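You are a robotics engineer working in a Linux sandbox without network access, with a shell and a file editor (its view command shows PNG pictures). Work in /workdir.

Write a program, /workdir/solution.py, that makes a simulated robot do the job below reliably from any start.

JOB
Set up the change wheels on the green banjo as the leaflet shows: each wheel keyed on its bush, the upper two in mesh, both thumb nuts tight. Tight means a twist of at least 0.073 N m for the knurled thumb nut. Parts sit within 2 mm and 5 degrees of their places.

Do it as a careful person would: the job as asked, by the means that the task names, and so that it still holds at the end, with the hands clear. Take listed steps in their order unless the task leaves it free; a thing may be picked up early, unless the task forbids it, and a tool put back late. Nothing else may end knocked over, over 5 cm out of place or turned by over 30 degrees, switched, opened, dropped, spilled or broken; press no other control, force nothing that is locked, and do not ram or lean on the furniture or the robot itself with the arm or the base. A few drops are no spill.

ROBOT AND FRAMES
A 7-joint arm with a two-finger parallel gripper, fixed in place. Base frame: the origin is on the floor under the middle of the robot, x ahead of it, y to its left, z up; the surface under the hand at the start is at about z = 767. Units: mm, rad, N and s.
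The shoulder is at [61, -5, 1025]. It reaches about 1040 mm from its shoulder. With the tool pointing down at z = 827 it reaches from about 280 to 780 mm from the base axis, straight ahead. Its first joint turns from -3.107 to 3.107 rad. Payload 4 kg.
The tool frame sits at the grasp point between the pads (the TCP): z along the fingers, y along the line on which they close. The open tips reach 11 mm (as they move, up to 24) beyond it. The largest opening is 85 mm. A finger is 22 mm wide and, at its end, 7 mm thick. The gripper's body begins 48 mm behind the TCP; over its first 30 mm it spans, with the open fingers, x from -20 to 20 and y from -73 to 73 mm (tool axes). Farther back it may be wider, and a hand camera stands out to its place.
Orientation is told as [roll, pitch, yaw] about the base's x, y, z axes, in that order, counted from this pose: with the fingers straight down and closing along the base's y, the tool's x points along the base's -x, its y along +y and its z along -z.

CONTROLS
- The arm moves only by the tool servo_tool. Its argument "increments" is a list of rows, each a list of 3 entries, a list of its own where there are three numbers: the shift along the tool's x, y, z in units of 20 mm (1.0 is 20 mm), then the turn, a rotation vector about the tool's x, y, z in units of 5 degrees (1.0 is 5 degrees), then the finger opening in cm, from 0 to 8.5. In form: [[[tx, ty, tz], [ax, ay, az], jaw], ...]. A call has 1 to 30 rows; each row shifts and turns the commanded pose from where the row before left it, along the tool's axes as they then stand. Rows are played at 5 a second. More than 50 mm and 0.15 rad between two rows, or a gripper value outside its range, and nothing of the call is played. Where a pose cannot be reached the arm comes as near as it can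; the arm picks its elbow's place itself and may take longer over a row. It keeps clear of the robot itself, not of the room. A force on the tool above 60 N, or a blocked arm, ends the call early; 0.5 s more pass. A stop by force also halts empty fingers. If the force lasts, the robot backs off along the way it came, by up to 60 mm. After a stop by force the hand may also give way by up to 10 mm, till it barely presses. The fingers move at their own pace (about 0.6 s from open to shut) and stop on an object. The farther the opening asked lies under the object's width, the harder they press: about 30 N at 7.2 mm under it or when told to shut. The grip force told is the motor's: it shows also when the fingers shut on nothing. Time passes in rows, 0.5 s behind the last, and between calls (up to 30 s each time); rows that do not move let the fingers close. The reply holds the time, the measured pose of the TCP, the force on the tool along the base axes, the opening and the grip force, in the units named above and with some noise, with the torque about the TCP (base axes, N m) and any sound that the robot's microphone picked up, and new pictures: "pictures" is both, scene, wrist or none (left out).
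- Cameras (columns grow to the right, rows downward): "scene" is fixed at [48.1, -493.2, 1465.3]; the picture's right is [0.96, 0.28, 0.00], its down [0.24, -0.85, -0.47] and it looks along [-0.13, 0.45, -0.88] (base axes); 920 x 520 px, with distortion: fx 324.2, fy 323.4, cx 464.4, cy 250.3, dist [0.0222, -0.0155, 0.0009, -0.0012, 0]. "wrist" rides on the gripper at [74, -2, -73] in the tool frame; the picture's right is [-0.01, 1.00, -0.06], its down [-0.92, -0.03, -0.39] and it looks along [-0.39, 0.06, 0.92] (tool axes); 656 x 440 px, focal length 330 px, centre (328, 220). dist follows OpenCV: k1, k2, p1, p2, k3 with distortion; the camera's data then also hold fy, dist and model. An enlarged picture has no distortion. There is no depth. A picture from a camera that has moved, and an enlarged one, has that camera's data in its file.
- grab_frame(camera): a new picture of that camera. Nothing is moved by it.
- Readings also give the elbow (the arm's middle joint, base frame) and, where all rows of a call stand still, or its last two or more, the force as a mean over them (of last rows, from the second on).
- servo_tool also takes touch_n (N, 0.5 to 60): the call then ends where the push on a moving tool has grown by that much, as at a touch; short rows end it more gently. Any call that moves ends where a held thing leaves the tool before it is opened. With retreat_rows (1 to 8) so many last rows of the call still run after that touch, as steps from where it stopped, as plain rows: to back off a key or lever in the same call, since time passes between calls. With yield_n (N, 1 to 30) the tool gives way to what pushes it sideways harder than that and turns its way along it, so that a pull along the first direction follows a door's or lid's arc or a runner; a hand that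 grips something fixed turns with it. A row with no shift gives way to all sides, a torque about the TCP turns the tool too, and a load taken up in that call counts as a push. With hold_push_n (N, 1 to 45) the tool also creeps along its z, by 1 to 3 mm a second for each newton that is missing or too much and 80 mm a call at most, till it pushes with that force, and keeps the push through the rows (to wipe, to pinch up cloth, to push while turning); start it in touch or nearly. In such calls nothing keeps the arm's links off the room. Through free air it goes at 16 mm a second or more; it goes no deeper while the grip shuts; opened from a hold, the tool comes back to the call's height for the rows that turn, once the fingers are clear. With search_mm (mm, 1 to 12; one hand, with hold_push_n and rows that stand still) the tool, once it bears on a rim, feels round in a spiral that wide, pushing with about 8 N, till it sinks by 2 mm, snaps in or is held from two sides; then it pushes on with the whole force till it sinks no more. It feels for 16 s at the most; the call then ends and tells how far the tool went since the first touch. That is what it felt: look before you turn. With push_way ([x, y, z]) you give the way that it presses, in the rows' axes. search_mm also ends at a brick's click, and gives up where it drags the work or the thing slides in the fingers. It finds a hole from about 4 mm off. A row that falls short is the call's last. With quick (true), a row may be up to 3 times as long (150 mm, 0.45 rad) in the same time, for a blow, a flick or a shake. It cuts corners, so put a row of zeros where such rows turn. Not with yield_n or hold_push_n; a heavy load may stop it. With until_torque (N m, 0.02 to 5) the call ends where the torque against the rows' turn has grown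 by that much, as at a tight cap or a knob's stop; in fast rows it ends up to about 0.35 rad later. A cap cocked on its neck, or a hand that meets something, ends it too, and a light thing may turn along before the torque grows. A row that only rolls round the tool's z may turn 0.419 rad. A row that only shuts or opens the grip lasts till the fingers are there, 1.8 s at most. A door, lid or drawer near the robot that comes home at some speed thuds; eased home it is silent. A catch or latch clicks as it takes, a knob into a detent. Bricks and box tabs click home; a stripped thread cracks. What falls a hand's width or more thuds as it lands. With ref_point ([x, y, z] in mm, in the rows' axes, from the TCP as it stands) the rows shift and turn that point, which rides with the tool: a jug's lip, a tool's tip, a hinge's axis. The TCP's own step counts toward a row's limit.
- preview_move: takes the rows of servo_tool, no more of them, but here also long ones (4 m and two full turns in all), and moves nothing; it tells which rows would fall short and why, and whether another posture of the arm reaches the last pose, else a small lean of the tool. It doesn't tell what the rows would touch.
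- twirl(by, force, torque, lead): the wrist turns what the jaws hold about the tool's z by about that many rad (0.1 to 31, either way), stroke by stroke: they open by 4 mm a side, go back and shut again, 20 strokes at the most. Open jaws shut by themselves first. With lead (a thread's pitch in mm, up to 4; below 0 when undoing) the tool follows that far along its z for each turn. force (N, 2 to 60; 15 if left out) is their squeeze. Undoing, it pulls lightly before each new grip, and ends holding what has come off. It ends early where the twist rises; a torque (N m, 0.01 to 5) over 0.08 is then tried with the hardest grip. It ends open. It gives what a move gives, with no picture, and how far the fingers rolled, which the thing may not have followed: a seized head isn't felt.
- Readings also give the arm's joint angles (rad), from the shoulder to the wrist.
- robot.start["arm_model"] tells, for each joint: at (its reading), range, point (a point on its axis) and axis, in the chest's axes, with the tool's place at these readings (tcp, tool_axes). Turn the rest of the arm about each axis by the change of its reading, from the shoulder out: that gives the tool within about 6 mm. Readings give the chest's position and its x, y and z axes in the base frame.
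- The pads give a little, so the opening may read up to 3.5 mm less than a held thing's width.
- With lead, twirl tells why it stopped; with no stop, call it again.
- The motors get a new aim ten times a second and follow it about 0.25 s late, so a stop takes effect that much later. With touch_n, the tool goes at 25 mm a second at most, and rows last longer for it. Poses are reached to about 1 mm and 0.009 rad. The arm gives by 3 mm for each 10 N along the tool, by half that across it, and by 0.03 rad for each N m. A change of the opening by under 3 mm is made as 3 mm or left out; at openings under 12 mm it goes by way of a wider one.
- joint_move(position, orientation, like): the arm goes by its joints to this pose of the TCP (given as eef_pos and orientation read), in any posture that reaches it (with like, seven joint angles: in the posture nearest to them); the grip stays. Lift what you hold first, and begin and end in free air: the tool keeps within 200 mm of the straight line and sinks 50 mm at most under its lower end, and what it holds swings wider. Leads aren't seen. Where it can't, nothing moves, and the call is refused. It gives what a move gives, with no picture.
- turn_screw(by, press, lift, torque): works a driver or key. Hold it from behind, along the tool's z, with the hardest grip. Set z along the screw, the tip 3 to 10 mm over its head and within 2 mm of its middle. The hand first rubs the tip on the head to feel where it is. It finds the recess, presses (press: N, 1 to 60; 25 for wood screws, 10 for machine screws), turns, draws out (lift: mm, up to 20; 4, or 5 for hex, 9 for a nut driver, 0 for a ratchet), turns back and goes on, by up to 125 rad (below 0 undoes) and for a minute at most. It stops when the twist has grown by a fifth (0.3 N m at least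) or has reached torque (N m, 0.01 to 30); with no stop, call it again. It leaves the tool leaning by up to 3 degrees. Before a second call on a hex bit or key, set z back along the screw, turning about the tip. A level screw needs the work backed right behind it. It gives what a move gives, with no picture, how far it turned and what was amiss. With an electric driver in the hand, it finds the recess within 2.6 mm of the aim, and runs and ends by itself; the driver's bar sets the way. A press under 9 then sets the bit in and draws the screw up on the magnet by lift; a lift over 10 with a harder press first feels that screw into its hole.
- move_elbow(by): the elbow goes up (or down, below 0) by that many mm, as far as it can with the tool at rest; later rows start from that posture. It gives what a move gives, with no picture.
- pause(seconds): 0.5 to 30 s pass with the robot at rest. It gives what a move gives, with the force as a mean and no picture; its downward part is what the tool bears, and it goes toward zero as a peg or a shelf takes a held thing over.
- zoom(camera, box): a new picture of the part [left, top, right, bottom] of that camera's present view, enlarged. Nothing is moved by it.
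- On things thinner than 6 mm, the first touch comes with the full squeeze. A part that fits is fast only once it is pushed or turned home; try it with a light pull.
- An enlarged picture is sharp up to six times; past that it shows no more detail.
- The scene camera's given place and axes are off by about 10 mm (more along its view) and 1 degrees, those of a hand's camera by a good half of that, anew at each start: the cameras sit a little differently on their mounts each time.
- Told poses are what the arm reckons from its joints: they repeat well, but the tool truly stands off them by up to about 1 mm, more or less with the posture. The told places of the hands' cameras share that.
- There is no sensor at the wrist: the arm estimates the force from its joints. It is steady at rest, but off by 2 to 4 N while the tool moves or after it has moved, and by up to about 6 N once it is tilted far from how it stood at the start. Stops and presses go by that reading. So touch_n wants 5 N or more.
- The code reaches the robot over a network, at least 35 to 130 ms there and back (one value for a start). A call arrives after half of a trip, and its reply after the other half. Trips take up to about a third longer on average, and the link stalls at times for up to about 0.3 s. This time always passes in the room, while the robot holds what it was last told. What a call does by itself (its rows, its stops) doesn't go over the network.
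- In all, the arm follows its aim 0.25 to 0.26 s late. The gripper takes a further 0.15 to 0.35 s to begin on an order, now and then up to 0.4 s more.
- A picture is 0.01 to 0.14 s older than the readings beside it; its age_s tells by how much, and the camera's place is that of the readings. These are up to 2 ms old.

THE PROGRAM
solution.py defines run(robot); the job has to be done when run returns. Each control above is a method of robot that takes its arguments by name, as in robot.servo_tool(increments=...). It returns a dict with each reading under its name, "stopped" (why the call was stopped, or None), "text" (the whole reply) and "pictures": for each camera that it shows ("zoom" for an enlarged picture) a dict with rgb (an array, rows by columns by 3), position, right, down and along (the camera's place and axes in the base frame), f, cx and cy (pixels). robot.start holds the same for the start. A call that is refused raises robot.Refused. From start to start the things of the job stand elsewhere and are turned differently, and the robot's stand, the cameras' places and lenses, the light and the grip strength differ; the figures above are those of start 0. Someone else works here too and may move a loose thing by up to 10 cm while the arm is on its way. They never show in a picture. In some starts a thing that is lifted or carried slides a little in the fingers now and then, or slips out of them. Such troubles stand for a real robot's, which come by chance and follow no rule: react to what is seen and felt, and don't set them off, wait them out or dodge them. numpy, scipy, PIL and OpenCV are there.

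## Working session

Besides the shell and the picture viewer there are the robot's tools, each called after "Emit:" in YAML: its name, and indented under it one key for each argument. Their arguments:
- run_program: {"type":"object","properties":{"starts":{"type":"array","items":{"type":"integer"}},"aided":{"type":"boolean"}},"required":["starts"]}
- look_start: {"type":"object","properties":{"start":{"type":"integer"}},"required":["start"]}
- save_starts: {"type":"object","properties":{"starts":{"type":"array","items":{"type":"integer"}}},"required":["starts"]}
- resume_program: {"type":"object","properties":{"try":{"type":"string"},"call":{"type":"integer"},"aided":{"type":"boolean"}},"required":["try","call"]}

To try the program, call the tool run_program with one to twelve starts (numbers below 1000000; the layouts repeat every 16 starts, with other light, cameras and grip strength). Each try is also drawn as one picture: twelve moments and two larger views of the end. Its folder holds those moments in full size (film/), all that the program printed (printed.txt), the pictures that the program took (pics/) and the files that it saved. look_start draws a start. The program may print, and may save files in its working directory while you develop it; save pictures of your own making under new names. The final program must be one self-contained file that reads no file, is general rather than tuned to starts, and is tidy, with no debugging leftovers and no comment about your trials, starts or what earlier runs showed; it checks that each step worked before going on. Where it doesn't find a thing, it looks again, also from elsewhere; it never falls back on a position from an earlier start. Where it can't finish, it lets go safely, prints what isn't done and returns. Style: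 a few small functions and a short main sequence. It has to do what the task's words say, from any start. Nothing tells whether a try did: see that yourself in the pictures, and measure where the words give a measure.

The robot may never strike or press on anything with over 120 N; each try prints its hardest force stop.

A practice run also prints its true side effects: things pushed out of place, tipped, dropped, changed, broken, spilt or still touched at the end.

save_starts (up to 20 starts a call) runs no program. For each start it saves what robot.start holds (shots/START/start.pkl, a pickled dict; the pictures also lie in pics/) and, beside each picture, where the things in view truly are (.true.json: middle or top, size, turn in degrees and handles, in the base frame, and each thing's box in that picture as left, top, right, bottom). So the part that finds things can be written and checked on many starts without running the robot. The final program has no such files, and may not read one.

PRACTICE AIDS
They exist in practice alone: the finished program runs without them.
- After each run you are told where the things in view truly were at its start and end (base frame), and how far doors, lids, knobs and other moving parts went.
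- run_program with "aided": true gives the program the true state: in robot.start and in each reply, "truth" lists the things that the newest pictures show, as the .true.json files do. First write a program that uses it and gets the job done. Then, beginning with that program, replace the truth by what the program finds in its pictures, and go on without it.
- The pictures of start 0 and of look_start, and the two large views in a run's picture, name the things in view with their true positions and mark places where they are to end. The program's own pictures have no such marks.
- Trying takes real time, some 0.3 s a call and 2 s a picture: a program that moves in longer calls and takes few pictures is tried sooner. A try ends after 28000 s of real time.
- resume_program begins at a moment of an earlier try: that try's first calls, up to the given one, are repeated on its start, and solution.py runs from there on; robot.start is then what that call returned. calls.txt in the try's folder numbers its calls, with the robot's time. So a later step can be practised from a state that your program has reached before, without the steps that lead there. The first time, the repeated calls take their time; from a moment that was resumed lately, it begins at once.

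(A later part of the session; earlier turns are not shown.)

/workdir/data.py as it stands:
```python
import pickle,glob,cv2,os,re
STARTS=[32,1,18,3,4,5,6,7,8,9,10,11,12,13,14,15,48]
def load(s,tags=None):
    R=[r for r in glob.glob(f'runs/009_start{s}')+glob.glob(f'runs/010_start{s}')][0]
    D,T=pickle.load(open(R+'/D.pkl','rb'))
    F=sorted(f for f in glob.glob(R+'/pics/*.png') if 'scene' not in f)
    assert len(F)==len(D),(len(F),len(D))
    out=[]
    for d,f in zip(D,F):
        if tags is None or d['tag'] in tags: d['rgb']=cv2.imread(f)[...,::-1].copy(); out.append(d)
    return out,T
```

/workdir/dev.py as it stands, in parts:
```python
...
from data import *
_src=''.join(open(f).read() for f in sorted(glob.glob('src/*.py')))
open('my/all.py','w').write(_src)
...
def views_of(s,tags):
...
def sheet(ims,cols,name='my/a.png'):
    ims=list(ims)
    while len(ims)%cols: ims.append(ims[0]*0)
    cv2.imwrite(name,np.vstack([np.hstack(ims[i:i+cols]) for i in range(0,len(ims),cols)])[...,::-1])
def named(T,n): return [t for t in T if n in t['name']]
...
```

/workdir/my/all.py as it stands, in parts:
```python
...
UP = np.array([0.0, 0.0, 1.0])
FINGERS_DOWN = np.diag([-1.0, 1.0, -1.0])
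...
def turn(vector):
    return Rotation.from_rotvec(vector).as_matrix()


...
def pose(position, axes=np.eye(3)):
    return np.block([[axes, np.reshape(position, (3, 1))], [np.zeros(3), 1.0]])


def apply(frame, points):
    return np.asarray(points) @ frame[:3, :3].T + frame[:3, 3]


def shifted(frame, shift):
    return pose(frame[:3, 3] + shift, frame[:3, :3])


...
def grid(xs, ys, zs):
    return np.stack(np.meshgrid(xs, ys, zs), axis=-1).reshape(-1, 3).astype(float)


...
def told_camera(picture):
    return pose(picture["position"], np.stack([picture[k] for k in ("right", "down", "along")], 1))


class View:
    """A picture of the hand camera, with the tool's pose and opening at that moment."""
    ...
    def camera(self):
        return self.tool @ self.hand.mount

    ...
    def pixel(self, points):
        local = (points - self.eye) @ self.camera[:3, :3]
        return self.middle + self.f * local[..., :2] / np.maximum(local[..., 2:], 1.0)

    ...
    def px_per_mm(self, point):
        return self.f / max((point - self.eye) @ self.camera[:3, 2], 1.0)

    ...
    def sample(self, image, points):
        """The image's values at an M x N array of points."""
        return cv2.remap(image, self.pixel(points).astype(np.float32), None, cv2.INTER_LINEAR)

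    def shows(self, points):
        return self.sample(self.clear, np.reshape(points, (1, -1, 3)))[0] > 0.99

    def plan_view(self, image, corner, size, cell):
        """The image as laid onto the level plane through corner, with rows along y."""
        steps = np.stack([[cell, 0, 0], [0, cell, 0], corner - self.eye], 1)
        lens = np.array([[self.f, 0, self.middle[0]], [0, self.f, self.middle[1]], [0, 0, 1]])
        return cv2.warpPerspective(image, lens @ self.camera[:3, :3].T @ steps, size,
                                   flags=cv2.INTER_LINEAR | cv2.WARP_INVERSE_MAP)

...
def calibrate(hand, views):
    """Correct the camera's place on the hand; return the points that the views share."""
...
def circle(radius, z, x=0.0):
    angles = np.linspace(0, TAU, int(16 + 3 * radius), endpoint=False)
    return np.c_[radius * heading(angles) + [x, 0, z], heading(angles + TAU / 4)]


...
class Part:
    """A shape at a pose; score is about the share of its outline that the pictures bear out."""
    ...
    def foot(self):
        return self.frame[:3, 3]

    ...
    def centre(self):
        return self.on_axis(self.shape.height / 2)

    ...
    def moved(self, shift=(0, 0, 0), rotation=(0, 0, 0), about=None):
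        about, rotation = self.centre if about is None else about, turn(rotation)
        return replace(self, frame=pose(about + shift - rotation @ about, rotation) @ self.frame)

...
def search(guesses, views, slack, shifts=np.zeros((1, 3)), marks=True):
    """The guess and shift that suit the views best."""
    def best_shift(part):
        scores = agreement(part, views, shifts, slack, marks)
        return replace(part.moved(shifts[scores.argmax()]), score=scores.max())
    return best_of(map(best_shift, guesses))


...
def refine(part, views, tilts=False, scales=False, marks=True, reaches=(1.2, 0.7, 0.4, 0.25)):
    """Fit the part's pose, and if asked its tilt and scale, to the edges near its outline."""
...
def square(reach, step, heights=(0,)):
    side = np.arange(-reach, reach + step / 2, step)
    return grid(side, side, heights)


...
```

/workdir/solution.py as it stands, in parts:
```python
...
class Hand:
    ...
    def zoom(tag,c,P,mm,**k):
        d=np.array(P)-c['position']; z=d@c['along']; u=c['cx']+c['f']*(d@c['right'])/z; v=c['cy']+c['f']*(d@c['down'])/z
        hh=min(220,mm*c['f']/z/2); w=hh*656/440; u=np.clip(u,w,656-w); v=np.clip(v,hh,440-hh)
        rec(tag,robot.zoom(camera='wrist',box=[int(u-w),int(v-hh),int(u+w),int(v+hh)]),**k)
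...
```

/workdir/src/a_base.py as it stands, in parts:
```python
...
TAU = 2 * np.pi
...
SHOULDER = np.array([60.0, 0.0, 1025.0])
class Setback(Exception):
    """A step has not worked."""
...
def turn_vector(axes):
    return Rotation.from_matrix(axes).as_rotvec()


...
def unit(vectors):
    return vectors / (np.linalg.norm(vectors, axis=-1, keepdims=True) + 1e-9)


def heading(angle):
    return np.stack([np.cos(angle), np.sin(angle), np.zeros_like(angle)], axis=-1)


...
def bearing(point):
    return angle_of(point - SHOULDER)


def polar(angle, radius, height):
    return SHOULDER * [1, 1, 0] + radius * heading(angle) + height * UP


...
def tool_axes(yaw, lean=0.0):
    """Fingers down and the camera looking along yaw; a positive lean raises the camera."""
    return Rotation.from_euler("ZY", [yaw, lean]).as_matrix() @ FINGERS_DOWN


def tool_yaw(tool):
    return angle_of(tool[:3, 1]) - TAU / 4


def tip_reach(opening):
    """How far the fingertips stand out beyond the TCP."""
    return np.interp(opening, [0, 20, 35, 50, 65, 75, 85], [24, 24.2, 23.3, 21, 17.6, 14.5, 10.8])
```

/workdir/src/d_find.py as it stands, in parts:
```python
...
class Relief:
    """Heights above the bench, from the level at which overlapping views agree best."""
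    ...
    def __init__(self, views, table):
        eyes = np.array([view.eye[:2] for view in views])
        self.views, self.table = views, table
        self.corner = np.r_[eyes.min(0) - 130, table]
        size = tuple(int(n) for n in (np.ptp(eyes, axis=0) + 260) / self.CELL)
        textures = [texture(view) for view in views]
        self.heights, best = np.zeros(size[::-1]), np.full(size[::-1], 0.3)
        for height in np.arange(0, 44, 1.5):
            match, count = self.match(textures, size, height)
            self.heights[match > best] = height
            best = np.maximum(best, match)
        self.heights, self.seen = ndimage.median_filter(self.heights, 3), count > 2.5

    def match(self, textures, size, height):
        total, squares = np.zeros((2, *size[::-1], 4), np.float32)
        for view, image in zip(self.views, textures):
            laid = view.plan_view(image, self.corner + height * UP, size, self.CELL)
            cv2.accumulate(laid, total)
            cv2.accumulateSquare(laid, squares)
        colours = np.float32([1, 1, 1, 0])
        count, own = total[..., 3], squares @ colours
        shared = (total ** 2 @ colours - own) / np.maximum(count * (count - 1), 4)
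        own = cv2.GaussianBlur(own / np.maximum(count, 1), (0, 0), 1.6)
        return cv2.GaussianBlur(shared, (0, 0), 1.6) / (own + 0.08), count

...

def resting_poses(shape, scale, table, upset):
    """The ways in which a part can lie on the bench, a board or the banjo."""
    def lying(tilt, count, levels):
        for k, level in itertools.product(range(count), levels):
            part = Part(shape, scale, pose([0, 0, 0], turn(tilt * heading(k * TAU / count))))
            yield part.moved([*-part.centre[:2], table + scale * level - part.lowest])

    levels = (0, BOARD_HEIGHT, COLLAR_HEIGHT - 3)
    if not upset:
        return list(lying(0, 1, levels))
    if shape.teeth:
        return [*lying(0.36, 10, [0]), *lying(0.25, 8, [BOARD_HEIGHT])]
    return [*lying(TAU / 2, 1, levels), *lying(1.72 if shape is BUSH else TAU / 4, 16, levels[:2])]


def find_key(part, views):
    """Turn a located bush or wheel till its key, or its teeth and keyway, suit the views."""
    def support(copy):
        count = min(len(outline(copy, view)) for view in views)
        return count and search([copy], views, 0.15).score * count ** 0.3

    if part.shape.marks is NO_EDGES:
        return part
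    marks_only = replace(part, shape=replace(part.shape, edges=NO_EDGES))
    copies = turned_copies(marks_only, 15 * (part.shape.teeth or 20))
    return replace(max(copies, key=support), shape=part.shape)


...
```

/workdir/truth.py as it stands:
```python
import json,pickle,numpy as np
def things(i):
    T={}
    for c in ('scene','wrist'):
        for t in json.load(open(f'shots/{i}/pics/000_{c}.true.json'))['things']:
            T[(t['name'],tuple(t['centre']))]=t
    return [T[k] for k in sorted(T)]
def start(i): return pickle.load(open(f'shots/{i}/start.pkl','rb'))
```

View /workdir/my/a.png

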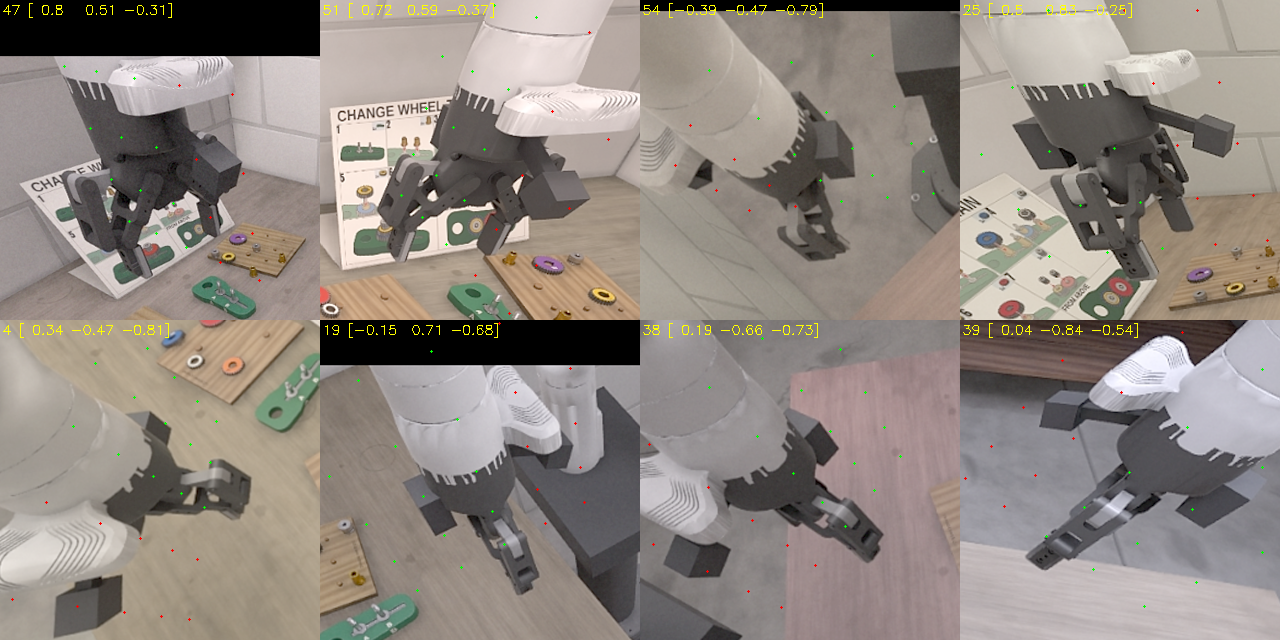

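```bash
cd /workdir && cat > t11.py <<'E'
from dev import *
from truth import start,things
import json
M=[];G=[]
for i in range(56):
    s=start(i); c=s['pictures']['wrist']; T=pose(s['eef_pos'],Rotation.from_euler('xyz',s['orientation']).as_matrix()@FINGERS_DOWN); m=np.linalg.inv(T)@told_camera(c)
    M.append([*m[:3,3],*m[:3,2],c['f'],*c['rgb'].shape[:2],*s['orientation']])
print(np.min(M,0),np.max(M,0),sep='\n')
for s in STARTS:
    h,V,T=views_of(s,['low']); B=named(T,'banjo')[0]; tb=B['foot_top_z'][0]; y=np.radians(B['yaw'])
    P=apply(pose([*B['centre'][:2],tb+17],turn(UP*y)),grid([-40,-30,60],[-20,20],[0]))[None]
    C=np.concatenate([v.sample(v.rgb,P)[0][v.shows(P)] for v in V['low']])[None]
    H=cv2.cvtColor(C,cv2.COLOR_RGB2HSV)[0]; print(s,np.percentile(H,[10,50,90],axis=0).T.ravel(),np.median(cv2.cvtColor(V['low'][0].rgb,cv2.COLOR_RGB2HSV).reshape(-1,3),0))
E
python t11.py
```

```text
[ 74.2   -6.69 -80.27  -0.5   -0.07   0.86 301.1  440.   656.    -0.    -0.01  -0.  ]
[ 85.3    6.6  -73.1   -0.35   0.06   0.93 381.6  440.   656.     0.     0.     0.  ]
32 [ 69.9  72.   74.   42.9  75.5 116.4  86.8 116.  143.3] [ 14.  62. 115.]
1 [ 69.   70.   70.1  71.5  98.  135.1  82.5 108.  128. ] [20. 34. 95.]
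18 [ 66.   69.   71.   55.   94.5 124.3  69.   97.5 117.1] [ 17.  60. 107.]
3 [ 79.   80.   82.1  25.9  81.5 119.   61.8  83.5 104.5] [ 75.  57. 105.]
4 [ 44.   53.   60.1  66.9  91.  117.6  63.7  96.5 110. ] [ 16. 104. 103.]
5 [ 78.9  81.   86.   51.5  78.  114.4  80.4 110.  126.7] [ 17.  42. 113.]
6 [ 66.9  68.   69.   63.9  83.  111.2  79.  106.5 115. ] [  9.  45. 110.]
7 [ 72.9  74.   74.1  41.   76.5 124.4  65.9  99.  120.2] [ 12.  45. 101.]
8 [ 80.   83.   88.   49.7  72.  116.4  74.3  99.5 119.5] [16. 47. 87.]
9 [ 64.8  70.   71.1  52.4  90.  120.2  87.9 110.  136. ] [  9.  61. 101.]
10 [ 73.   74.   77.   23.8  60.5 101.2  76.6  92.  125.2] [  9.  73. 119.]
11 [ 67.   71.   73.   44.7  74.  102.9  84.8 103.  120.4] [ 18.  92. 123.]
12 [ 70.   71.   72.   66.   96.5 140.1  82.7 101.5 131.1] [18. 62. 99.]
13 [ 67.   68.   69.   48.   81.  102.8  85.   96.  121.4] [ 8. 54. 99.]
14 [ 54.7  63.   68.1  31.9  50.5  87.5  67.   86.5 105.9] [ 8. 72. 99.]
15 [ 74.   75.5  78.   81.4 119.  146.5  57.9  68.5  84.3] [ 18.  97. 105.]
48 [ 74.   75.   76.   70.9 107.5 135.   67.8  83.5 107.2] [24. 43. 76.]
```

```bash
cd /workdir && python - <<'E'
p='src/a_base.py'; s=open(p).read()
s=s.replace('''def polar(''','''def apart(a, b):
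    """The level distance between points."""
    return np.linalg.norm((a - b)[..., :2], axis=-1)


def polar(''')
open(p,'w').write(s)
p='src/d_find.py'; s=open(p).read()
a=s.index("def resting_poses"); b=s.index("def find_key")
s=s[:a]+'''def resting_poses(shape, scale, place):
    """The ways in which a part can lie at a place on the bench, also on a board or the banjo."""
    def lying(tilt, count, levels):
        for k, level in itertools.product(range(count), levels):
            part = Part(shape, scale, pose([0, 0, 0], turn(tilt * heading(k * TAU / count))))
            yield part.moved(place + [*-part.centre[:2], scale * level - part.lowest])

    levels = (0, BOARD_HEIGHT, COLLAR_HEIGHT - 3)
    flat = [*lying(0, 1, levels), *lying(TAU / 2, 1, levels)]
    if shape.teeth:
        return [*flat[:3], *lying(0.36, 10, [0]), *lying(0.25, 8, [BOARD_HEIGHT])]
    return [*flat, *lying(1.72 if shape is BUSH else TAU / 4, 20, levels[:2])]


'''+s[b:]
s=s.replace("""        self.heights, self.seen = ndimage.median_filter(self.heights, 3), count > 2.5
""","""        self.heights, self.sure = ndimage.median_filter(self.heights, 3), best > 0.3
""").replace("match, count = self.match(textures, size, height)","match = self.match(textures, size, height)").replace("/ (own + 0.08), count","/ (own + 0.08)")
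open(p,'w').write(s)
E
cat > src/e_hand.py <<'E'
# ---------------------------------------------------------------- the hand

def wrist_spin(tool):
    """The tool's yaw against the arm; the last joint's stop lies where this wraps."""
    return (tool_yaw(tool) - bearing(tool[:3, 3])) % TAU


def within_reach(tool):
    wrist = apply(tool, [0, 0, -309])
    return 340 < np.linalg.norm(wrist - SHOULDER) < 715 and 0.4 < wrist_spin(tool) < TAU - 0.4


def path(start, end, pace=40.0):
    """Poses from start to end, round the base and clear of the last joint's stop."""
    def coordinates(tool):
        place, lean = tool[:3, 3], turn_vector(tool_axes(tool_yaw(tool)).T @ tool[:3, :3])
        return np.r_[bearing(place), apart(place, SHOULDER), place[2], wrist_spin(tool), lean]

    a, b = coordinates(start), coordinates(end)
    length = np.linalg.norm((b - a)[:3] * [max(a[1], b[1]), 1, 1])
    angle = abs((b - a)[[0, 3]].sum()) + np.linalg.norm((b - a)[4:])
    return [pose(polar(*c[:3]), tool_axes(c[0] + c[3]) @ turn(c[4:]))
            for c in np.linspace(a, b, int(max(length / pace, angle / 0.14)) + 2)[1:]]


def gaps(tool, opening, points):
    """The distances of the points from the hand, which is taken as a few boxes."""
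    gap, tip = opening / 2, tip_reach(opening)
    boxes = np.array([[[-11, gap, tip - 38], [11, gap + 8, tip]],
                      [[-11, gap, tip - 38], [11, gap + 15, tip - 16]],
                      [[-20, 0, -48], [20, gap + 32, tip - 36]],
                      [[-38, 0, -300], [38, 73, -48]],
                      [[-62, 0, -160], [98, 45, -68]]])
    local = apply(np.linalg.inv(tool), points)
    local[:, 1] = abs(local[:, 1])
    outside = local - np.clip(local, boxes[:, :1], boxes[:, 1:])
    return np.linalg.norm(outside, axis=2).min(0)


class Hand:
    """The arm with its gripper and camera."""

    def __init__(self, robot):
        self.robot, self.jaw, self.held = robot, 85.0, None
        self.read(robot.start)
        self.lens = robot.start["pictures"]["wrist"]
        self.mount = self.told_mount = np.linalg.inv(self.tool) @ told_camera(self.lens)

    def read(self, reply, aim=None):
        axes = Rotation.from_euler("xyz", reply["orientation"]).as_matrix() @ FINGERS_DOWN
        self.tool, self.width = pose(reply["eef_pos"], axes), reply["width"]
        self.aim = self.tool if aim is None or reply["stopped"] else aim
        self.reply = reply  #D
        if reply["stopped"] or "reach" in reply["text"]: log("   !", reply["stopped"], brief(reply))  #D
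        return reply

    def unwind(self, place):
        """Take the plain posture, with the elbow up and the wrist unturned."""
        facing = bearing(place)
        self.read(self.robot.joint_move(position=place.tolist(), orientation=[0, 0, facing + 0.5],
                                        like=[facing, 0.4, 0, 1.6, 0, 1.1, -2.6]))

    def play(self, poses, **options):
        """Go through the poses; False if the robot stopped on the way."""
        for first in range(0, len(poses), 30):
            batch = poses[first:first + 30]
            steps = [np.linalg.inv(a) @ b for a, b in itertools.pairwise([self.aim, *batch])]
            rows = [[(step[:3, 3] / 20).tolist(),
                     (np.degrees(turn_vector(step[:3, :3])) / 5).tolist(), self.jaw / 10]
                    for step in steps]
            if self.read(self.robot.servo_tool(increments=rows, **options), batch[-1])["stopped"]:
                return False
        return True

    def move(self, *stations, rest=2):
        legs = [path(a, b) for a, b in itertools.pairwise([self.aim, *stations])]
        if not self.play(sum(legs, []) + [stations[-1]] * rest):
            raise Setback("a move was stopped")

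    def feel(self, target, pace=3.0, force=7.0):
        """Go slowly to the target; False if the tool touched something first."""
        return self.play(path(self.aim, target, pace), touch_n=force)

    def settle(self, target, within=0.15):
        """Take out what the arm has stopped short of the target."""
        for _ in range(4):
            if apart(self.tool[:3, 3], target[:3, 3]) < within:
                return
            self.aim = pose(self.tool[:3, 3], self.aim[:3, :3])
            self.move(target)
            log("   settle", self.tool[:3, 3] - target[:3, 3])  #D

    def grip(self, opening):
        self.jaw = min(opening, 85.0)
        self.play([self.aim] * 2)

    def look(self, point=None, span=0.0):
        """A picture; with a point, an enlarged one of that many mm around it."""
        if point is None:
            picture = self.robot.grab_frame(camera="wrist")["pictures"]["wrist"]
        else:
            wide = View(self.lens, self)
            size = np.array(wide.rgb.shape[1::-1])
            half = size / 2 * np.clip(span * wide.px_per_mm(point) / size[1], 1 / 6, 1)
            middle = np.clip(wide.pixel(point), half, size - half)
            box = np.r_[middle - half, middle + half].astype(int).tolist()
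            picture = self.robot.zoom(camera="wrist", box=box)["pictures"]["zoom"]
        self.tool = told_camera(picture) @ np.linalg.inv(self.told_mount)
        record(picture, self)  #D
        return View(picture, self)


E
cat > src/f_bench.py <<'E'
# ---------------------------------------------------------------- the bench

def look_around(hand, middle, lean):
    """Views from all sides of a point, with the tool leaning to and fro."""
    views, spins = [], np.linspace(0.6, TAU - 0.6, 8)
    for k, spin in enumerate(spins if wrist_spin(hand.aim) < TAU / 2 else spins[::-1]):
        yaw, sign = bearing(middle) + spin, (-1) ** k
        hand.move(pose(middle + 45 * sign * heading(yaw), tool_axes(yaw, sign * lean)), rest=3)
        views.append(hand.look())
    return views


def commonest_level(points, hand_height):
    levels = points[abs(hand_height - points[:, 2] - 280) < 200, 2]
    if len(levels) < 20:
        raise Setback("the bench is not in sight")
    counts, steps = np.histogram(levels, np.arange(levels.min(), levels.max() + 6, 3))
    return np.median(levels[abs(levels - steps[counts.argmax()] - 1.5) < 4])


def green_plate(views, level):
    """The middle, direction and length of the long green thing that lies at this level."""
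    lights = [np.log(cv2.blur(view.rgb, (3, 3)) + np.float32(8)) for view in views]
    tints = [light @ np.float32([[-1, -1], [1, 2], [0, -1]]) for light in lights]
    usual = np.median([tint[::8, ::8] for tint in tints], axis=(0, 1, 2))
    corner, votes = np.array([-640.0, -700.0, level]), 0
    for view, tint in zip(views, tints):
        green = (tint > usual + 0.1).all(2)
        votes += view.plan_view((green - np.float32(0.5)) * view.clear, corner, (700, 700), 2.0)
    near = cv2.circle(np.zeros((700, 700), np.uint8), (350, 350), 375, 1, -1)
    mask = cv2.morphologyEx(near * (votes > 0), cv2.MORPH_CLOSE, np.ones((5, 5)))
    blobs = cv2.findContours(mask, cv2.RETR_EXTERNAL, cv2.CHAIN_APPROX_SIMPLE)[0]
    cv2.imwrite(f"green{len(views)}.png", mask * 255)  #D
    plates = [(corner + [2 * x, 2 * y, 0], np.radians(angle + 90 * (b > a)), 2 * max(a, b))
              for (x, y), (a, b), angle in map(cv2.minAreaRect, blobs)
              if 60 < max(a, b) < 115 and 24 < min(a, b) < 55]
    if not plates:
        raise Setback("the banjo is not in sight")
    return min(plates, key=lambda plate: apart(plate[0], SHOULDER))


def fit_banjo(views, table):
    middle, direction, length = green_plate(views, table + COLLAR_HEIGHT - 5)
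    guesses = [Part(BANJO, scale, pose(middle - 14 * heading(yaw) + 5 * UP, turn(yaw * UP)))
               for scale in (0.93, 0.99, 1.05)
               for yaw in direction + np.add.outer([0, TAU / 2], [-0.06, 0, 0.06]).ravel()]
    banjo = search(guesses, views, 0.7, square(15, 1.25, (-3, 0, 3)))
    log("green", middle, direction, length, banjo.score)  #D
    return refine(banjo, views, scales=True)


def leaflet_face(points, table):
    """Points spread over the leaning sheet on which most of the high details lie."""
    high = points[(points[:, 2] > table + 60) & (apart(points, SHOULDER) < 1000)]
    if len(high) < 20:
        return np.zeros((0, 3))
    a, b, c = high[np.random.default_rng(0).integers(len(high), size=(3, 300))]
    normals = unit(np.cross(b - a, c - a))
    near = (abs(high @ normals.T - (a * normals).sum(1)) < 3) & (abs(normals[:, 2]) > 0.1)
    on, normal = high[near[:, near.sum(0).argmax()]], normals[near.sum(0).argmax()]
    along = unit(np.cross(UP, normal))
    axes = np.stack([along, np.cross(normal, along), normal])
    low, top = np.percentile(on @ axes.T, [1, 99], axis=0)
    face = grid(np.arange(low[0] - 40, top[0] + 48, 8), np.arange(low[1] - 200, top[1] + 150, 8),
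                [(low[2] + top[2]) / 2]) @ axes
    log("leaflet", len(high), len(on), normal, top - low)  #D
    return face[face[:, 2] > table]


class Bench:
    """What is known of the workplace: the banjo, the leaflet and the lie of the loose things."""

    def __init__(self, hand, lookout):
        self.hand = hand
        hand.unwind(lookout)
        views = look_around(hand, lookout, 0.2)
        self.table = commonest_level(calibrate(hand, views), lookout[2])
        log("table", self.table, (hand.mount - hand.told_mount)[:3, 3])  #D
        self.middle = green_plate(views, self.table + COLLAR_HEIGHT - 5)[0]
        log("middle", self.middle)  #D
        around, survey = look_around(hand, self.middle + 145 * UP, 0.4), self.sweep()
        points = calibrate(hand, views + around + survey)
        self.table = commonest_level(points, lookout[2])
        log("table", self.table, (hand.mount - hand.told_mount)[:3, 3])  #D
        self.leaflet = leaflet_face(points, self.table)
        self.measure(fit_banjo(around, self.table))
        self.relief = Relief(survey + around, self.table)

    def sweep(self):
        """Overlapping views of the bench on both sides of the banjo."""
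        views, radius = [], apart(self.middle, SHOULDER)
        for k, offset in enumerate(np.linspace(-480, 480, 22) / (radius + 70)):
            facing, out = bearing(self.middle) + offset, (-60, 60, 130, 20)[k % 4]
            self.hand.move(pose(polar(facing, min(radius + out, 680), self.table + 175),
                                tool_axes(facing + 1.4, 0.25)), rest=3)
            views.append(self.hand.look())
        return views

    def measure(self, banjo):
        """The kit's scale and the banjo's exact place, from pairs of enlarged views."""
        between, pairs = banjo.place(np.array([STUD_SPACING / 2, 0, 15])), []
        for yaw in bearing(between) + np.linspace(0.8, TAU - 0.8, 4):
            pairs.append([])
            for offset in ([-5, -30, 70], [45, 40, 70]):
                self.hand.move(pose(between + turn(yaw * UP) @ offset, tool_axes(yaw)), rest=4)
                pairs[-1].append(self.hand.look(between, 95))
        fits = [refine(banjo, pair, scales=True) for pair in pairs]
        for fit in fits: log("pair %.4f %.2f" % (fit.scale, fit.score), fit.foot, np.degrees(fit.key))  #D
        self.scale = np.median([fit.scale for fit in fits])
        self.banjo = refine(replace(banjo, scale=self.scale), sum(pairs, []))
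        self.table = self.banjo.foot[2] - COLLAR_HEIGHT * self.scale
        log("banjo %.4f %.4f %.2f" % (banjo.scale, self.scale, self.banjo.score), self.banjo.foot, self.table)  #D
        if self.banjo.score < 0.3:
            raise Setback("the studs are not in sight")


E
cat > devhead.py <<'E'


import pickle, time as _time
np.set_printoptions(precision=2, suppress=True, linewidth=200)
SHOTS = []


def log(*a):
    print(*[round(float(x), 2) if isinstance(x, (float, np.floating)) else x for x in a])


def brief(reply):
    keep = [l for l in reply["text"].split("\n") if not l.startswith(("chest", "elbow", "orientation", "t:", "truth", "picture"))]
    return " | ".join(keep)[:600]


def record(picture, hand):
    SHOTS.append(dict({k: v for k, v in picture.items() if k != "rgb"}, tool=hand.tool, width=hand.width))


def dump(hand, **more):
    pickle.dump(dict(shots=SHOTS, mount=hand.mount, told_mount=hand.told_mount, **more), open("D.pkl", "wb"))


E
cat > build.py <<'E'
import glob,sys,re
F=sorted(glob.glob('src/*.py')); S=[open(f).read() for f in F]
if 'final' in sys.argv:
    out=''.join(l for l in ''.join(S).splitlines(True) if not l.rstrip().endswith('#D'))
else:
    out=S[0]+open('devhead.py').read()+''.join(S[1:])+''.join(open(f).read() for f in sys.argv[1:])
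compile(out,'solution.py','exec'); open('solution.py','w').write(out.rstrip()+'\n'); print(len(out.splitlines()),'lines')
E
cat > x1.py <<'E'
def run(robot):
    hand = Hand(robot)
    start = hand.tool[:3, 3]
    try:
        bench = Bench(hand, polar(bearing(start), 430, start[2]))
        R = bench.relief
        cv2.imwrite("relief.png", np.dstack([R.heights * 6, R.heights * 6, R.sure * 80 + R.heights * 3]).astype(np.uint8))
        o = robot.grab_frame(camera="wrist")
        B = [t for t in o["truth"] if "banjo" in t["name"]][0]
        log("TRUE", B["size"][0] / 176, B["foot_top_z"], B["centre"], B["yaw"], bench.banjo.place(np.array([14, 0, 0])), hand.reply["joint angles"], hand.reply["t"])
    finally:
        dump(hand)
E
python build.py x1.py
```

```text
808 lines
```

Emit:
run_program:
  starts: [9,15,4]
  aided: true

```text
start 9: the program ran to its end; ended at 131 s after 94 calls; force stops 0; side effects: none; picture: runs/011_start9/film.png
truly, at the start (base frame, mm): gear banjo middle [540.0, 70.0, 731.0], turned 10.0 degrees; keyed bush middle [508.0, -130.0, 727.0], turned -163.0 degrees; keyed bush middle [541.0, -265.0, 727.0], turned -72.0 degrees; thirty tooth wheel middle [592.0, 355.0, 716.0], turned -177.0 degrees; twenty-four tooth wheel middle [582.0, -124.0, 720.0], turned 47.0 degrees; twenty tooth wheel middle [524.0, 262.0, 720.0], turned 159.0 degrees; thirty-six tooth wheel middle [669.0, 324.0, 720.0], turned 166.0 degrees; knurled thumb nut middle [620.0, -281.0, 723.0], turned -51.0 degrees; knurled thumb nut middle [646.0, -108.0, 723.0], turned -54.0 degrees; bush and nut board middle [610.0, -201.0, 713.0], turned -84.0 degrees
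truly, at the end (base frame, mm): gear banjo middle [540.0, 70.0, 731.0], turned 10.0 degrees; keyed bush middle [508.0, -130.0, 727.0], turned -163.0 degrees; keyed bush middle [541.0, -265.0, 727.0], turned -72.0 degrees; thirty tooth wheel middle [592.0, 355.0, 716.0], turned -177.0 degrees; twenty-four tooth wheel middle [582.0, -124.0, 720.0], turned 47.0 degrees; twenty tooth wheel middle [524.0, 262.0, 720.0], turned 159.0 degrees; thirty-six tooth wheel middle [669.0, 324.0, 720.0], turned 166.0 degrees; knurled thumb nut middle [620.0, -281.0, 723.0], turned -51.0 degrees; knurled thumb nut middle [646.0, -108.0, 723.0], turned -54.0 degrees; twenty-seven tooth wheel middle [564.0, 199.0, 720.0], turned -78.0 degrees; change wheel board middle [609.0, 245.0, 713.0], turned -92.0 degrees; change wheel train leaflet middle [868.0, -15.0, 839.0], turned -89.0 degrees; thirty-three tooth wheel middle [676.0, -194.0, 720.0], turned -78.0 degrees; bush and nut board middle [610.0, -201.0, 713.0], turned -84.0 degrees
table 704.49 [1.97 1.29 2.07]
middle [538.04  65.15 719.49]
table 715.62 [ 2.15 -0.52  1.77]
green [539.14  70.21 730.62] 0.18 166.18 0.41
pair 0.9684 0.72 [525.93  68.12 724.43] 9.99
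pair 0.9703 0.74 [526.25  67.71 724.  ] 10.1
pair 0.9613 0.47 [525.99  67.89 725.2 ] 9.3
pair 0.9749 0.75 [526.07  68.12 723.97] 10.21
banjo 0.9417 0.9693 0.64 [526.08  68.09 724.32] 704.94
TRUE 0.98 [704.0, 758.0] [540.0, 70.0, 731.0] 10.0 [539.44  70.46 724.32] [-0.3, 0.993, -0.873, 1.405, 0.796, 1.117, 1.789] 126.3

start 15: the program crashed; ended at 148 s after 93 calls; force stops 0; side effects: none; picture: runs/011_start15/film.png
truly, at the start (base frame, mm): gear banjo middle [537.0, 112.0, 714.0], turned 178.0 degrees; keyed bush middle [547.0, 1.0, 698.0], turned 19.0 degrees; keyed bush middle [513.0, -77.0, 710.0], turned -174.0 degrees; thirty tooth wheel middle [534.0, 390.0, 703.0], turned 66.0 degrees; twenty-four tooth wheel middle [633.0, -2.0, 703.0], turned 178.0 degrees; twenty tooth wheel middle [478.0, 372.0, 703.0], turned -114.0 degrees; thirty-six tooth wheel middle [640.0, 380.0, 703.0], turned -2.0 degrees; knurled thumb nut middle [600.0, -76.0, 706.0], turned -124.0 degrees; knurled thumb nut middle [672.0, 7.0, 706.0], turned 142.0 degrees; bush and nut board middle [609.0, -94.0, 696.0], turned -79.0 degrees; thirty-three tooth wheel middle [672.0, -81.0, 703.0], turned -73.0 degrees; twenty-seven tooth wheel middle [515.0, 277.0, 703.0], turned -74.0 degrees; change wheel train leaflet middle [834.0, 54.0, 805.0], turned -88.0 degrees; change wheel board middle [556.0, 324.0, 696.0], turned -88.0 degrees
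truly, at the end (base frame, mm): gear banjo middle [537.0, 112.0, 714.0], turned 178.0 degrees; keyed bush middle [547.0, 1.0, 698.0], turned 19.0 degrees; keyed bush middle [513.0, -77.0, 710.0], turned -174.0 degrees; thirty tooth wheel middle [534.0, 390.0, 703.0], turned 66.0 degrees; twenty-four tooth wheel middle [633.0, -2.0, 703.0], turned 178.0 degrees; twenty tooth wheel middle [478.0, 372.0, 703.0], turned -114.0 degrees; thirty-six tooth wheel middle [640.0, 380.0, 703.0], turned -2.0 degrees; knurled thumb nut middle [600.0, -76.0, 706.0], turned -124.0 degrees; knurled thumb nut middle [672.0, 7.0, 706.0], turned 142.0 degrees; twenty-seven tooth wheel middle [515.0, 277.0, 703.0], turned -74.0 degrees; change wheel board middle [556.0, 324.0, 696.0], turned -88.0 degrees; thirty-three tooth wheel middle [672.0, -81.0, 703.0], turned -73.0 degrees; bush and nut board middle [609.0, -94.0, 696.0], turned -79.0 degrees; change wheel train leaflet middle [834.0, 54.0, 805.0], turned -88.0 degrees
table 694.67 [ 22.69  -2.2  -58.78]
middle [546.   119.   709.67]
table 704.34 [ 4.85 -0.87  2.37]
leaflet 47 37 [-0.87 -0.01  0.5 ] [259.43  43.09   4.92]
green [538.   110.   719.34] 3.14 156.0 0.23
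pair 0.8898 0.02 [549.69 110.17 721.7 ] 177.88
pair 0.8868 0.04 [550.1  110.16 721.67] 177.14
pair 0.8933 0.09 [550.04 110.84 721.03] 177.29
pair 0.8880 0.06 [549.87 110.55 720.75] 177.29
banjo 0.8946 0.8889 0.06 [550.01 110.67 720.63] 702.86
Traceback (most recent call last):
  File "solution.py", line 801, in run
    bench = Bench(hand, polar(bearing(start), 430, start[2]))
  File "solution.py", line 766, in __init__
    self.measure(fit_banjo(around, self.table))
    ~~~~~~~~~~~~^^^^^^^^^^^^^^^^^^^^^^^^^^^^^^^
  File "solution.py", line 794, in measure
    raise Setback("the studs are not in sight")
<run_path>.Setback: the studs are not in sight

start 4: the program crashed; ended at 133 s after 93 calls; force stops 0; side effects: none; picture: runs/011_start4/film.png
truly, at the start (base frame, mm): gear banjo middle [487.0, -483.0, 705.0], turned -37.0 degrees; keyed bush middle [419.0, -605.0, 690.0], turned -92.0 degrees; keyed bush middle [273.0, -736.0, 701.0], turned 143.0 degrees; thirty tooth wheel middle [639.0, -245.0, 691.0], turned 108.0 degrees; twenty-four tooth wheel middle [379.0, -594.0, 695.0], turned -126.0 degrees; twenty tooth wheel middle [573.0, -297.0, 695.0], turned 136.0 degrees; thirty-six tooth wheel middle [682.0, -315.0, 695.0], turned -175.0 degrees; knurled thumb nut middle [261.0, -675.0, 698.0], turned 175.0 degrees; knurled thumb nut middle [289.0, -597.0, 698.0], turned -175.0 degrees; bush and nut board middle [305.0, -629.0, 688.0], turned -155.0 degrees; thirty-three tooth wheel middle [332.0, -686.0, 695.0], turned -149.0 degrees; twenty-seven tooth wheel middle [553.0, -366.0, 695.0], turned -114.0 degrees
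truly, at the end (base frame, mm): gear banjo middle [487.0, -483.0, 705.0], turned -37.0 degrees; keyed bush middle [419.0, -605.0, 690.0], turned -92.0 degrees; keyed bush middle [273.0, -736.0, 701.0], turned 143.0 degrees; thirty tooth wheel middle [639.0, -245.0, 691.0], turned 108.0 degrees; twenty-four tooth wheel middle [379.0, -594.0, 695.0], turned -126.0 degrees; twenty tooth wheel middle [573.0, -297.0, 695.0], turned 136.0 degrees; thirty-six tooth wheel middle [682.0, -315.0, 695.0], turned -175.0 degrees; knurled thumb nut middle [261.0, -675.0, 698.0], turned 175.0 degrees; knurled thumb nut middle [289.0, -597.0, 698.0], turned -175.0 degrees; change wheel train leaflet middle [598.0, -688.0, 803.0], turned -138.0 degrees; twenty-seven tooth wheel middle [553.0, -366.0, 695.0], turned -114.0 degrees; change wheel board middle [613.0, -357.0, 688.0], turned -128.0 degrees; bush and nut board middle [305.0, -629.0, 688.0], turned -155.0 degrees; thirty-three tooth wheel middle [332.0, -686.0, 695.0], turned -149.0 degrees
table 690.21 [-3.46  1.78 -2.68]
middle [ 469.55 -476.49  705.21]
   ! None eef_pos: [441.1, -509.6, 857.4] | ft_force: [1.0, 1.5, -1.6] | ft_torque: [-0.13, -0.07, 0.06] | width: 85.2 | finger_force: 0.0 | joint angles: [-1.037, 1.391, -0.984, 0.099, 0.78, 1.976, 2.538] | out of reach, approached as far as the arm can: row 9 (row 9: joint 4 at its end (1 is at the shoulder); short by 36.0 mm and 0.07 rad) | joints allow a turn about the tool's z of: [5.585, -0.524]
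   ! None eef_pos: [471.6, -487.2, 856.2] | ft_force: [0.0, -0.5, -0.6] | ft_torque: [0.1, -0.11, -0.04] | width: 85.2 | finger_force: 0.1 | joint angles: [-0.815, 1.382, -0.492, 0.066, 0.635, 1.988, 0.321] | out of reach, approached as far as the arm can: row 11 (row 11: joint 4 at its end (1 is at the shoulder); short by 5.0 mm and 0.07 rad) | joints allow a turn about the tool's z of: [3.316, -2.618]
table 690.35 [-3.89  3.21 -4.46]
leaflet 185 155 [-0.62  0.68  0.4 ] [276.84  36.6    4.97]
green [ 484.44 -482.08  705.35] 2.5 157.6 0.32
pair 0.9226 0.16 [ 475.77 -474.5   704.02] -37.77
pair 0.9117 0.16 [ 474.68 -475.74  705.33] -36.1
pair 0.8947 0.16 [ 475.93 -475.38  705.31] -38.53
pair 0.9278 0.76 [ 476.2  -475.28  698.45] -37.02
banjo 0.9028 0.9172 0.12 [ 475.87 -474.55  704.08] 685.73
Traceback (most recent call last):
  File "solution.py", line 801, in run
    bench = Bench(hand, polar(bearing(start), 430, start[2]))
  File "solution.py", line 766, in __init__
    self.measure(fit_banjo(around, self.table))
    ~~~~~~~~~~~~^^^^^^^^^^^^^^^^^^^^^^^^^^^^^^^
  File "solution.py", line 794, in measure
    raise Setback("the studs are not in sight")
<run_path>.Setback: the studs are not in sight
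```

```bash
cd /workdir && cat >> dev.py <<'E'
def replay(run):
    R=glob.glob(f'runs/{run}')[0]; D=pickle.load(open(R+'/D.pkl','rb'))
    F=sorted((f for f in glob.glob(R+'/pics/*.png') if 'scene' not in f),key=lambda f:int(os.path.basename(f).split('_')[0]))
    F=F[len(F)-len(D['shots']):]
    h=types.SimpleNamespace(mount=D['mount'],told_mount=D['told_mount']); V=[]
    for d,f in zip(D['shots'],F):
        h.tool,h.width=d['tool'],d['width']; d['rgb']=cv2.imread(f)[...,::-1].copy(); v=View(d,h); v.file=f; V.append(v)
    return h,V,D
E
python - <<'E'
p='/workdir/dev.py'; s=open(p).read()
s=s.replace("_src=''.join(open(f).read() for f in sorted(glob.glob('src/*.py')))","_F=sorted(glob.glob('src/*.py')); _src=''.join(open(f).read() for f in _F[:1]+['devhead.py']+_F[1:])")
open(p,'w').write(s)
E
python - <<'E'
from dev import *
ims=[]
for r in ('011_start15','011_start9'):
    h,V,D=replay(r); print(len(V)); ims+=[cv2.resize(v.rgb,(328,220),interpolation=cv2.INTER_AREA) for v in (V[:12] if r[-1]=='5' else V[:8])]
sheet(ims,4)
E
```

```text
46
46
```

View /workdir/my/a.png

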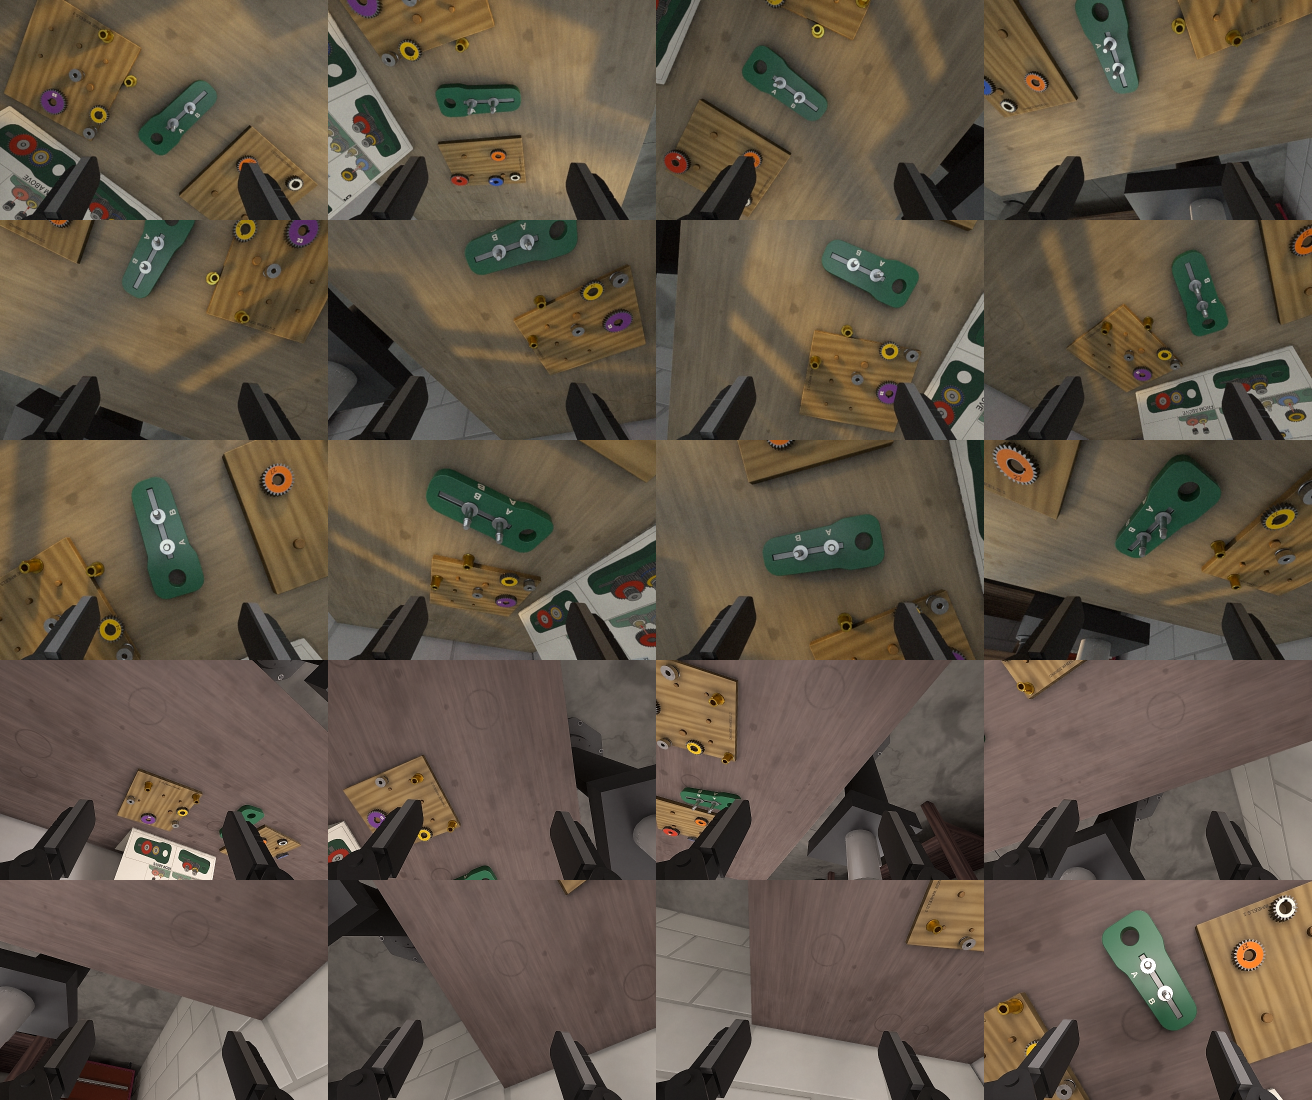

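```bash
cd /workdir && python - <<'E'
p='src/e_hand.py'; s=open(p).read()
a=s.index("def within_reach"); b=s.index("def path(")
s=s[:a]+'''def stretch(tool):
    """The distance from the shoulder to the wrist."""
    return np.linalg.norm(apply(tool, [0, 0, -309]) - SHOULDER)


def within_reach(tool):
    return 340 < stretch(tool) < 720 and 0.4 < wrist_spin(tool) < TAU - 0.4


def drawn_in(tool):
    """The pose, moved toward the base as far as the arm's length demands."""
    while stretch(tool) > 700 and apart(tool[:3, 3], SHOULDER) > 300:
        tool = shifted(tool, -10 * heading(bearing(tool[:3, 3])))
    return tool


'''+s[b:]
s=s.replace('''    def look(self, point=None''','''    def look_from(self, place, yaw, lean=0.0, point=None, span=0.0):
        self.move(drawn_in(pose(place, tool_axes(yaw, lean))), rest=3)
        return self.look(point, span)

    def look(self, point=None''')
open(p,'w').write(s)
p='src/f_bench.py'; s=open(p).read()
a=s.index("def look_around"); b=s.index("def commonest_level")
s=s[:a]+'''def nearer_end_first(hand, spins):
    return spins if wrist_spin(hand.aim) < TAU / 2 else spins[::-1]


def look_out(hand, facing, height):
    """Views from high up across the bench, to the left and to the right."""
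    return [hand.look_from(polar(facing + step, 420, height), facing + step + spin, -0.3)
            for spin in nearer_end_first(hand, (0.6, TAU - 0.6)) for step in (-0.17, 0, 0.17)]


def look_around(hand, middle):
    """Views of a point from all sides, with the tool leaning to and fro."""
    yaws = bearing(middle) + nearer_end_first(hand, np.linspace(0.6, TAU - 0.6, 10))
    return [hand.look_from(middle + 135 * UP + 130 * lean * heading(yaw), yaw, lean)
            for yaw, lean in zip(yaws, itertools.cycle((0.45, 0.1, -0.25)))]


'''+s[b:]
s=s.replace('''def commonest_level(points, hand_height):
    levels = points[abs(hand_height - points[:, 2] - 280) < 200, 2]
    if len(levels) < 20:''','''def commonest_level(points):
    levels = points[:, 2]
    if len(levels) < 10:''')
a=s.index("def fit_banjo"); b=s.index("def leaflet_face")
s=s[:a]+'''def fit_banjo(views, level):
    middle, direction = green_plate(views, level)
    guesses = [Part(BANJO, scale, pose(middle - 14 * heading(yaw), turn(yaw * UP)))
               for scale in (0.93, 0.99, 1.05)
               for yaw in direction + np.add.outer([0, TAU / 2], [-0.06, 0, 0.06]).ravel()]
    banjo = search(guesses, views[::2], 0.7, square(12, 1.5, (-4, -1, 2, 5)))
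    log("green", middle, direction, banjo.score, banjo.foot)  #D
    return refine(banjo, views, scales=True, reaches=(2, 1.2, 0.7, 0.4))


'''+s[b:]
s=s.replace("The middle, direction and length of","The middle and direction of").replace("np.radians(angle + 90 * (b > a)), 2 * max(a, b))","np.radians(angle + 90 * (b > a)))")
a=s.index("    def __init__(self, hand, lookout)"); b=s.index("        fits = [refine(banjo")
s=s[:a]+'''    def __init__(self, hand, facing, height):
        self.hand = hand
        views = look_out(hand, facing, height)
        points = calibrate(hand, views)
        self.table = commonest_level(points[abs(height - points[:, 2] - 300) < 150])
        log("table", self.table, (hand.mount - hand.told_mount)[:3, 3])  #D
        self.middle = green_plate(views, self.table + 8)[0]
        log("middle", self.middle)  #D
        views = look_out(hand, bearing(self.middle), height)
        around, survey = look_around(hand, self.middle), self.sweep()
        points = calibrate(hand, views + around + survey)
        level = commonest_level(points[apart(points, self.middle) < 50])
        log("level", level, (hand.mount - hand.told_mount)[:3, 3])  #D
        self.measure(fit_banjo(around, level))
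        self.leaflet = leaflet_face(points, self.table)
        self.relief = Relief(survey + around, self.table)

    def sweep(self):
        """Overlapping views of the bench on both sides of the banjo."""
        radius = apart(self.middle, SHOULDER)
        facings = bearing(self.middle) + np.linspace(-480, 440, 22) / (radius + 70)
        return [self.hand.look_from(polar(facing, radius + out, self.table + 170), facing + 1.4, 0.25)
                for facing, out in zip(facings, itertools.cycle((-70, 60, 120, 10)))]

    def measure(self, banjo):
        """The kit's scale and the banjo's exact place, from pairs of enlarged views."""
        between = banjo.place(np.array([STUD_SPACING / 2, 0, 15]))
        pairs = [[self.hand.look_from(between + turn(yaw * UP) @ offset, yaw, 0, between, 95)
                  for offset in ([-10, -40, 70], [40, 50, 70])]
                 for yaw in bearing(between) + np.linspace(0.8, TAU - 0.8, 4)]
'''+s[b:]
open(p,'w').write(s)
E
python build.py x1.py
```

```text
826 lines
```

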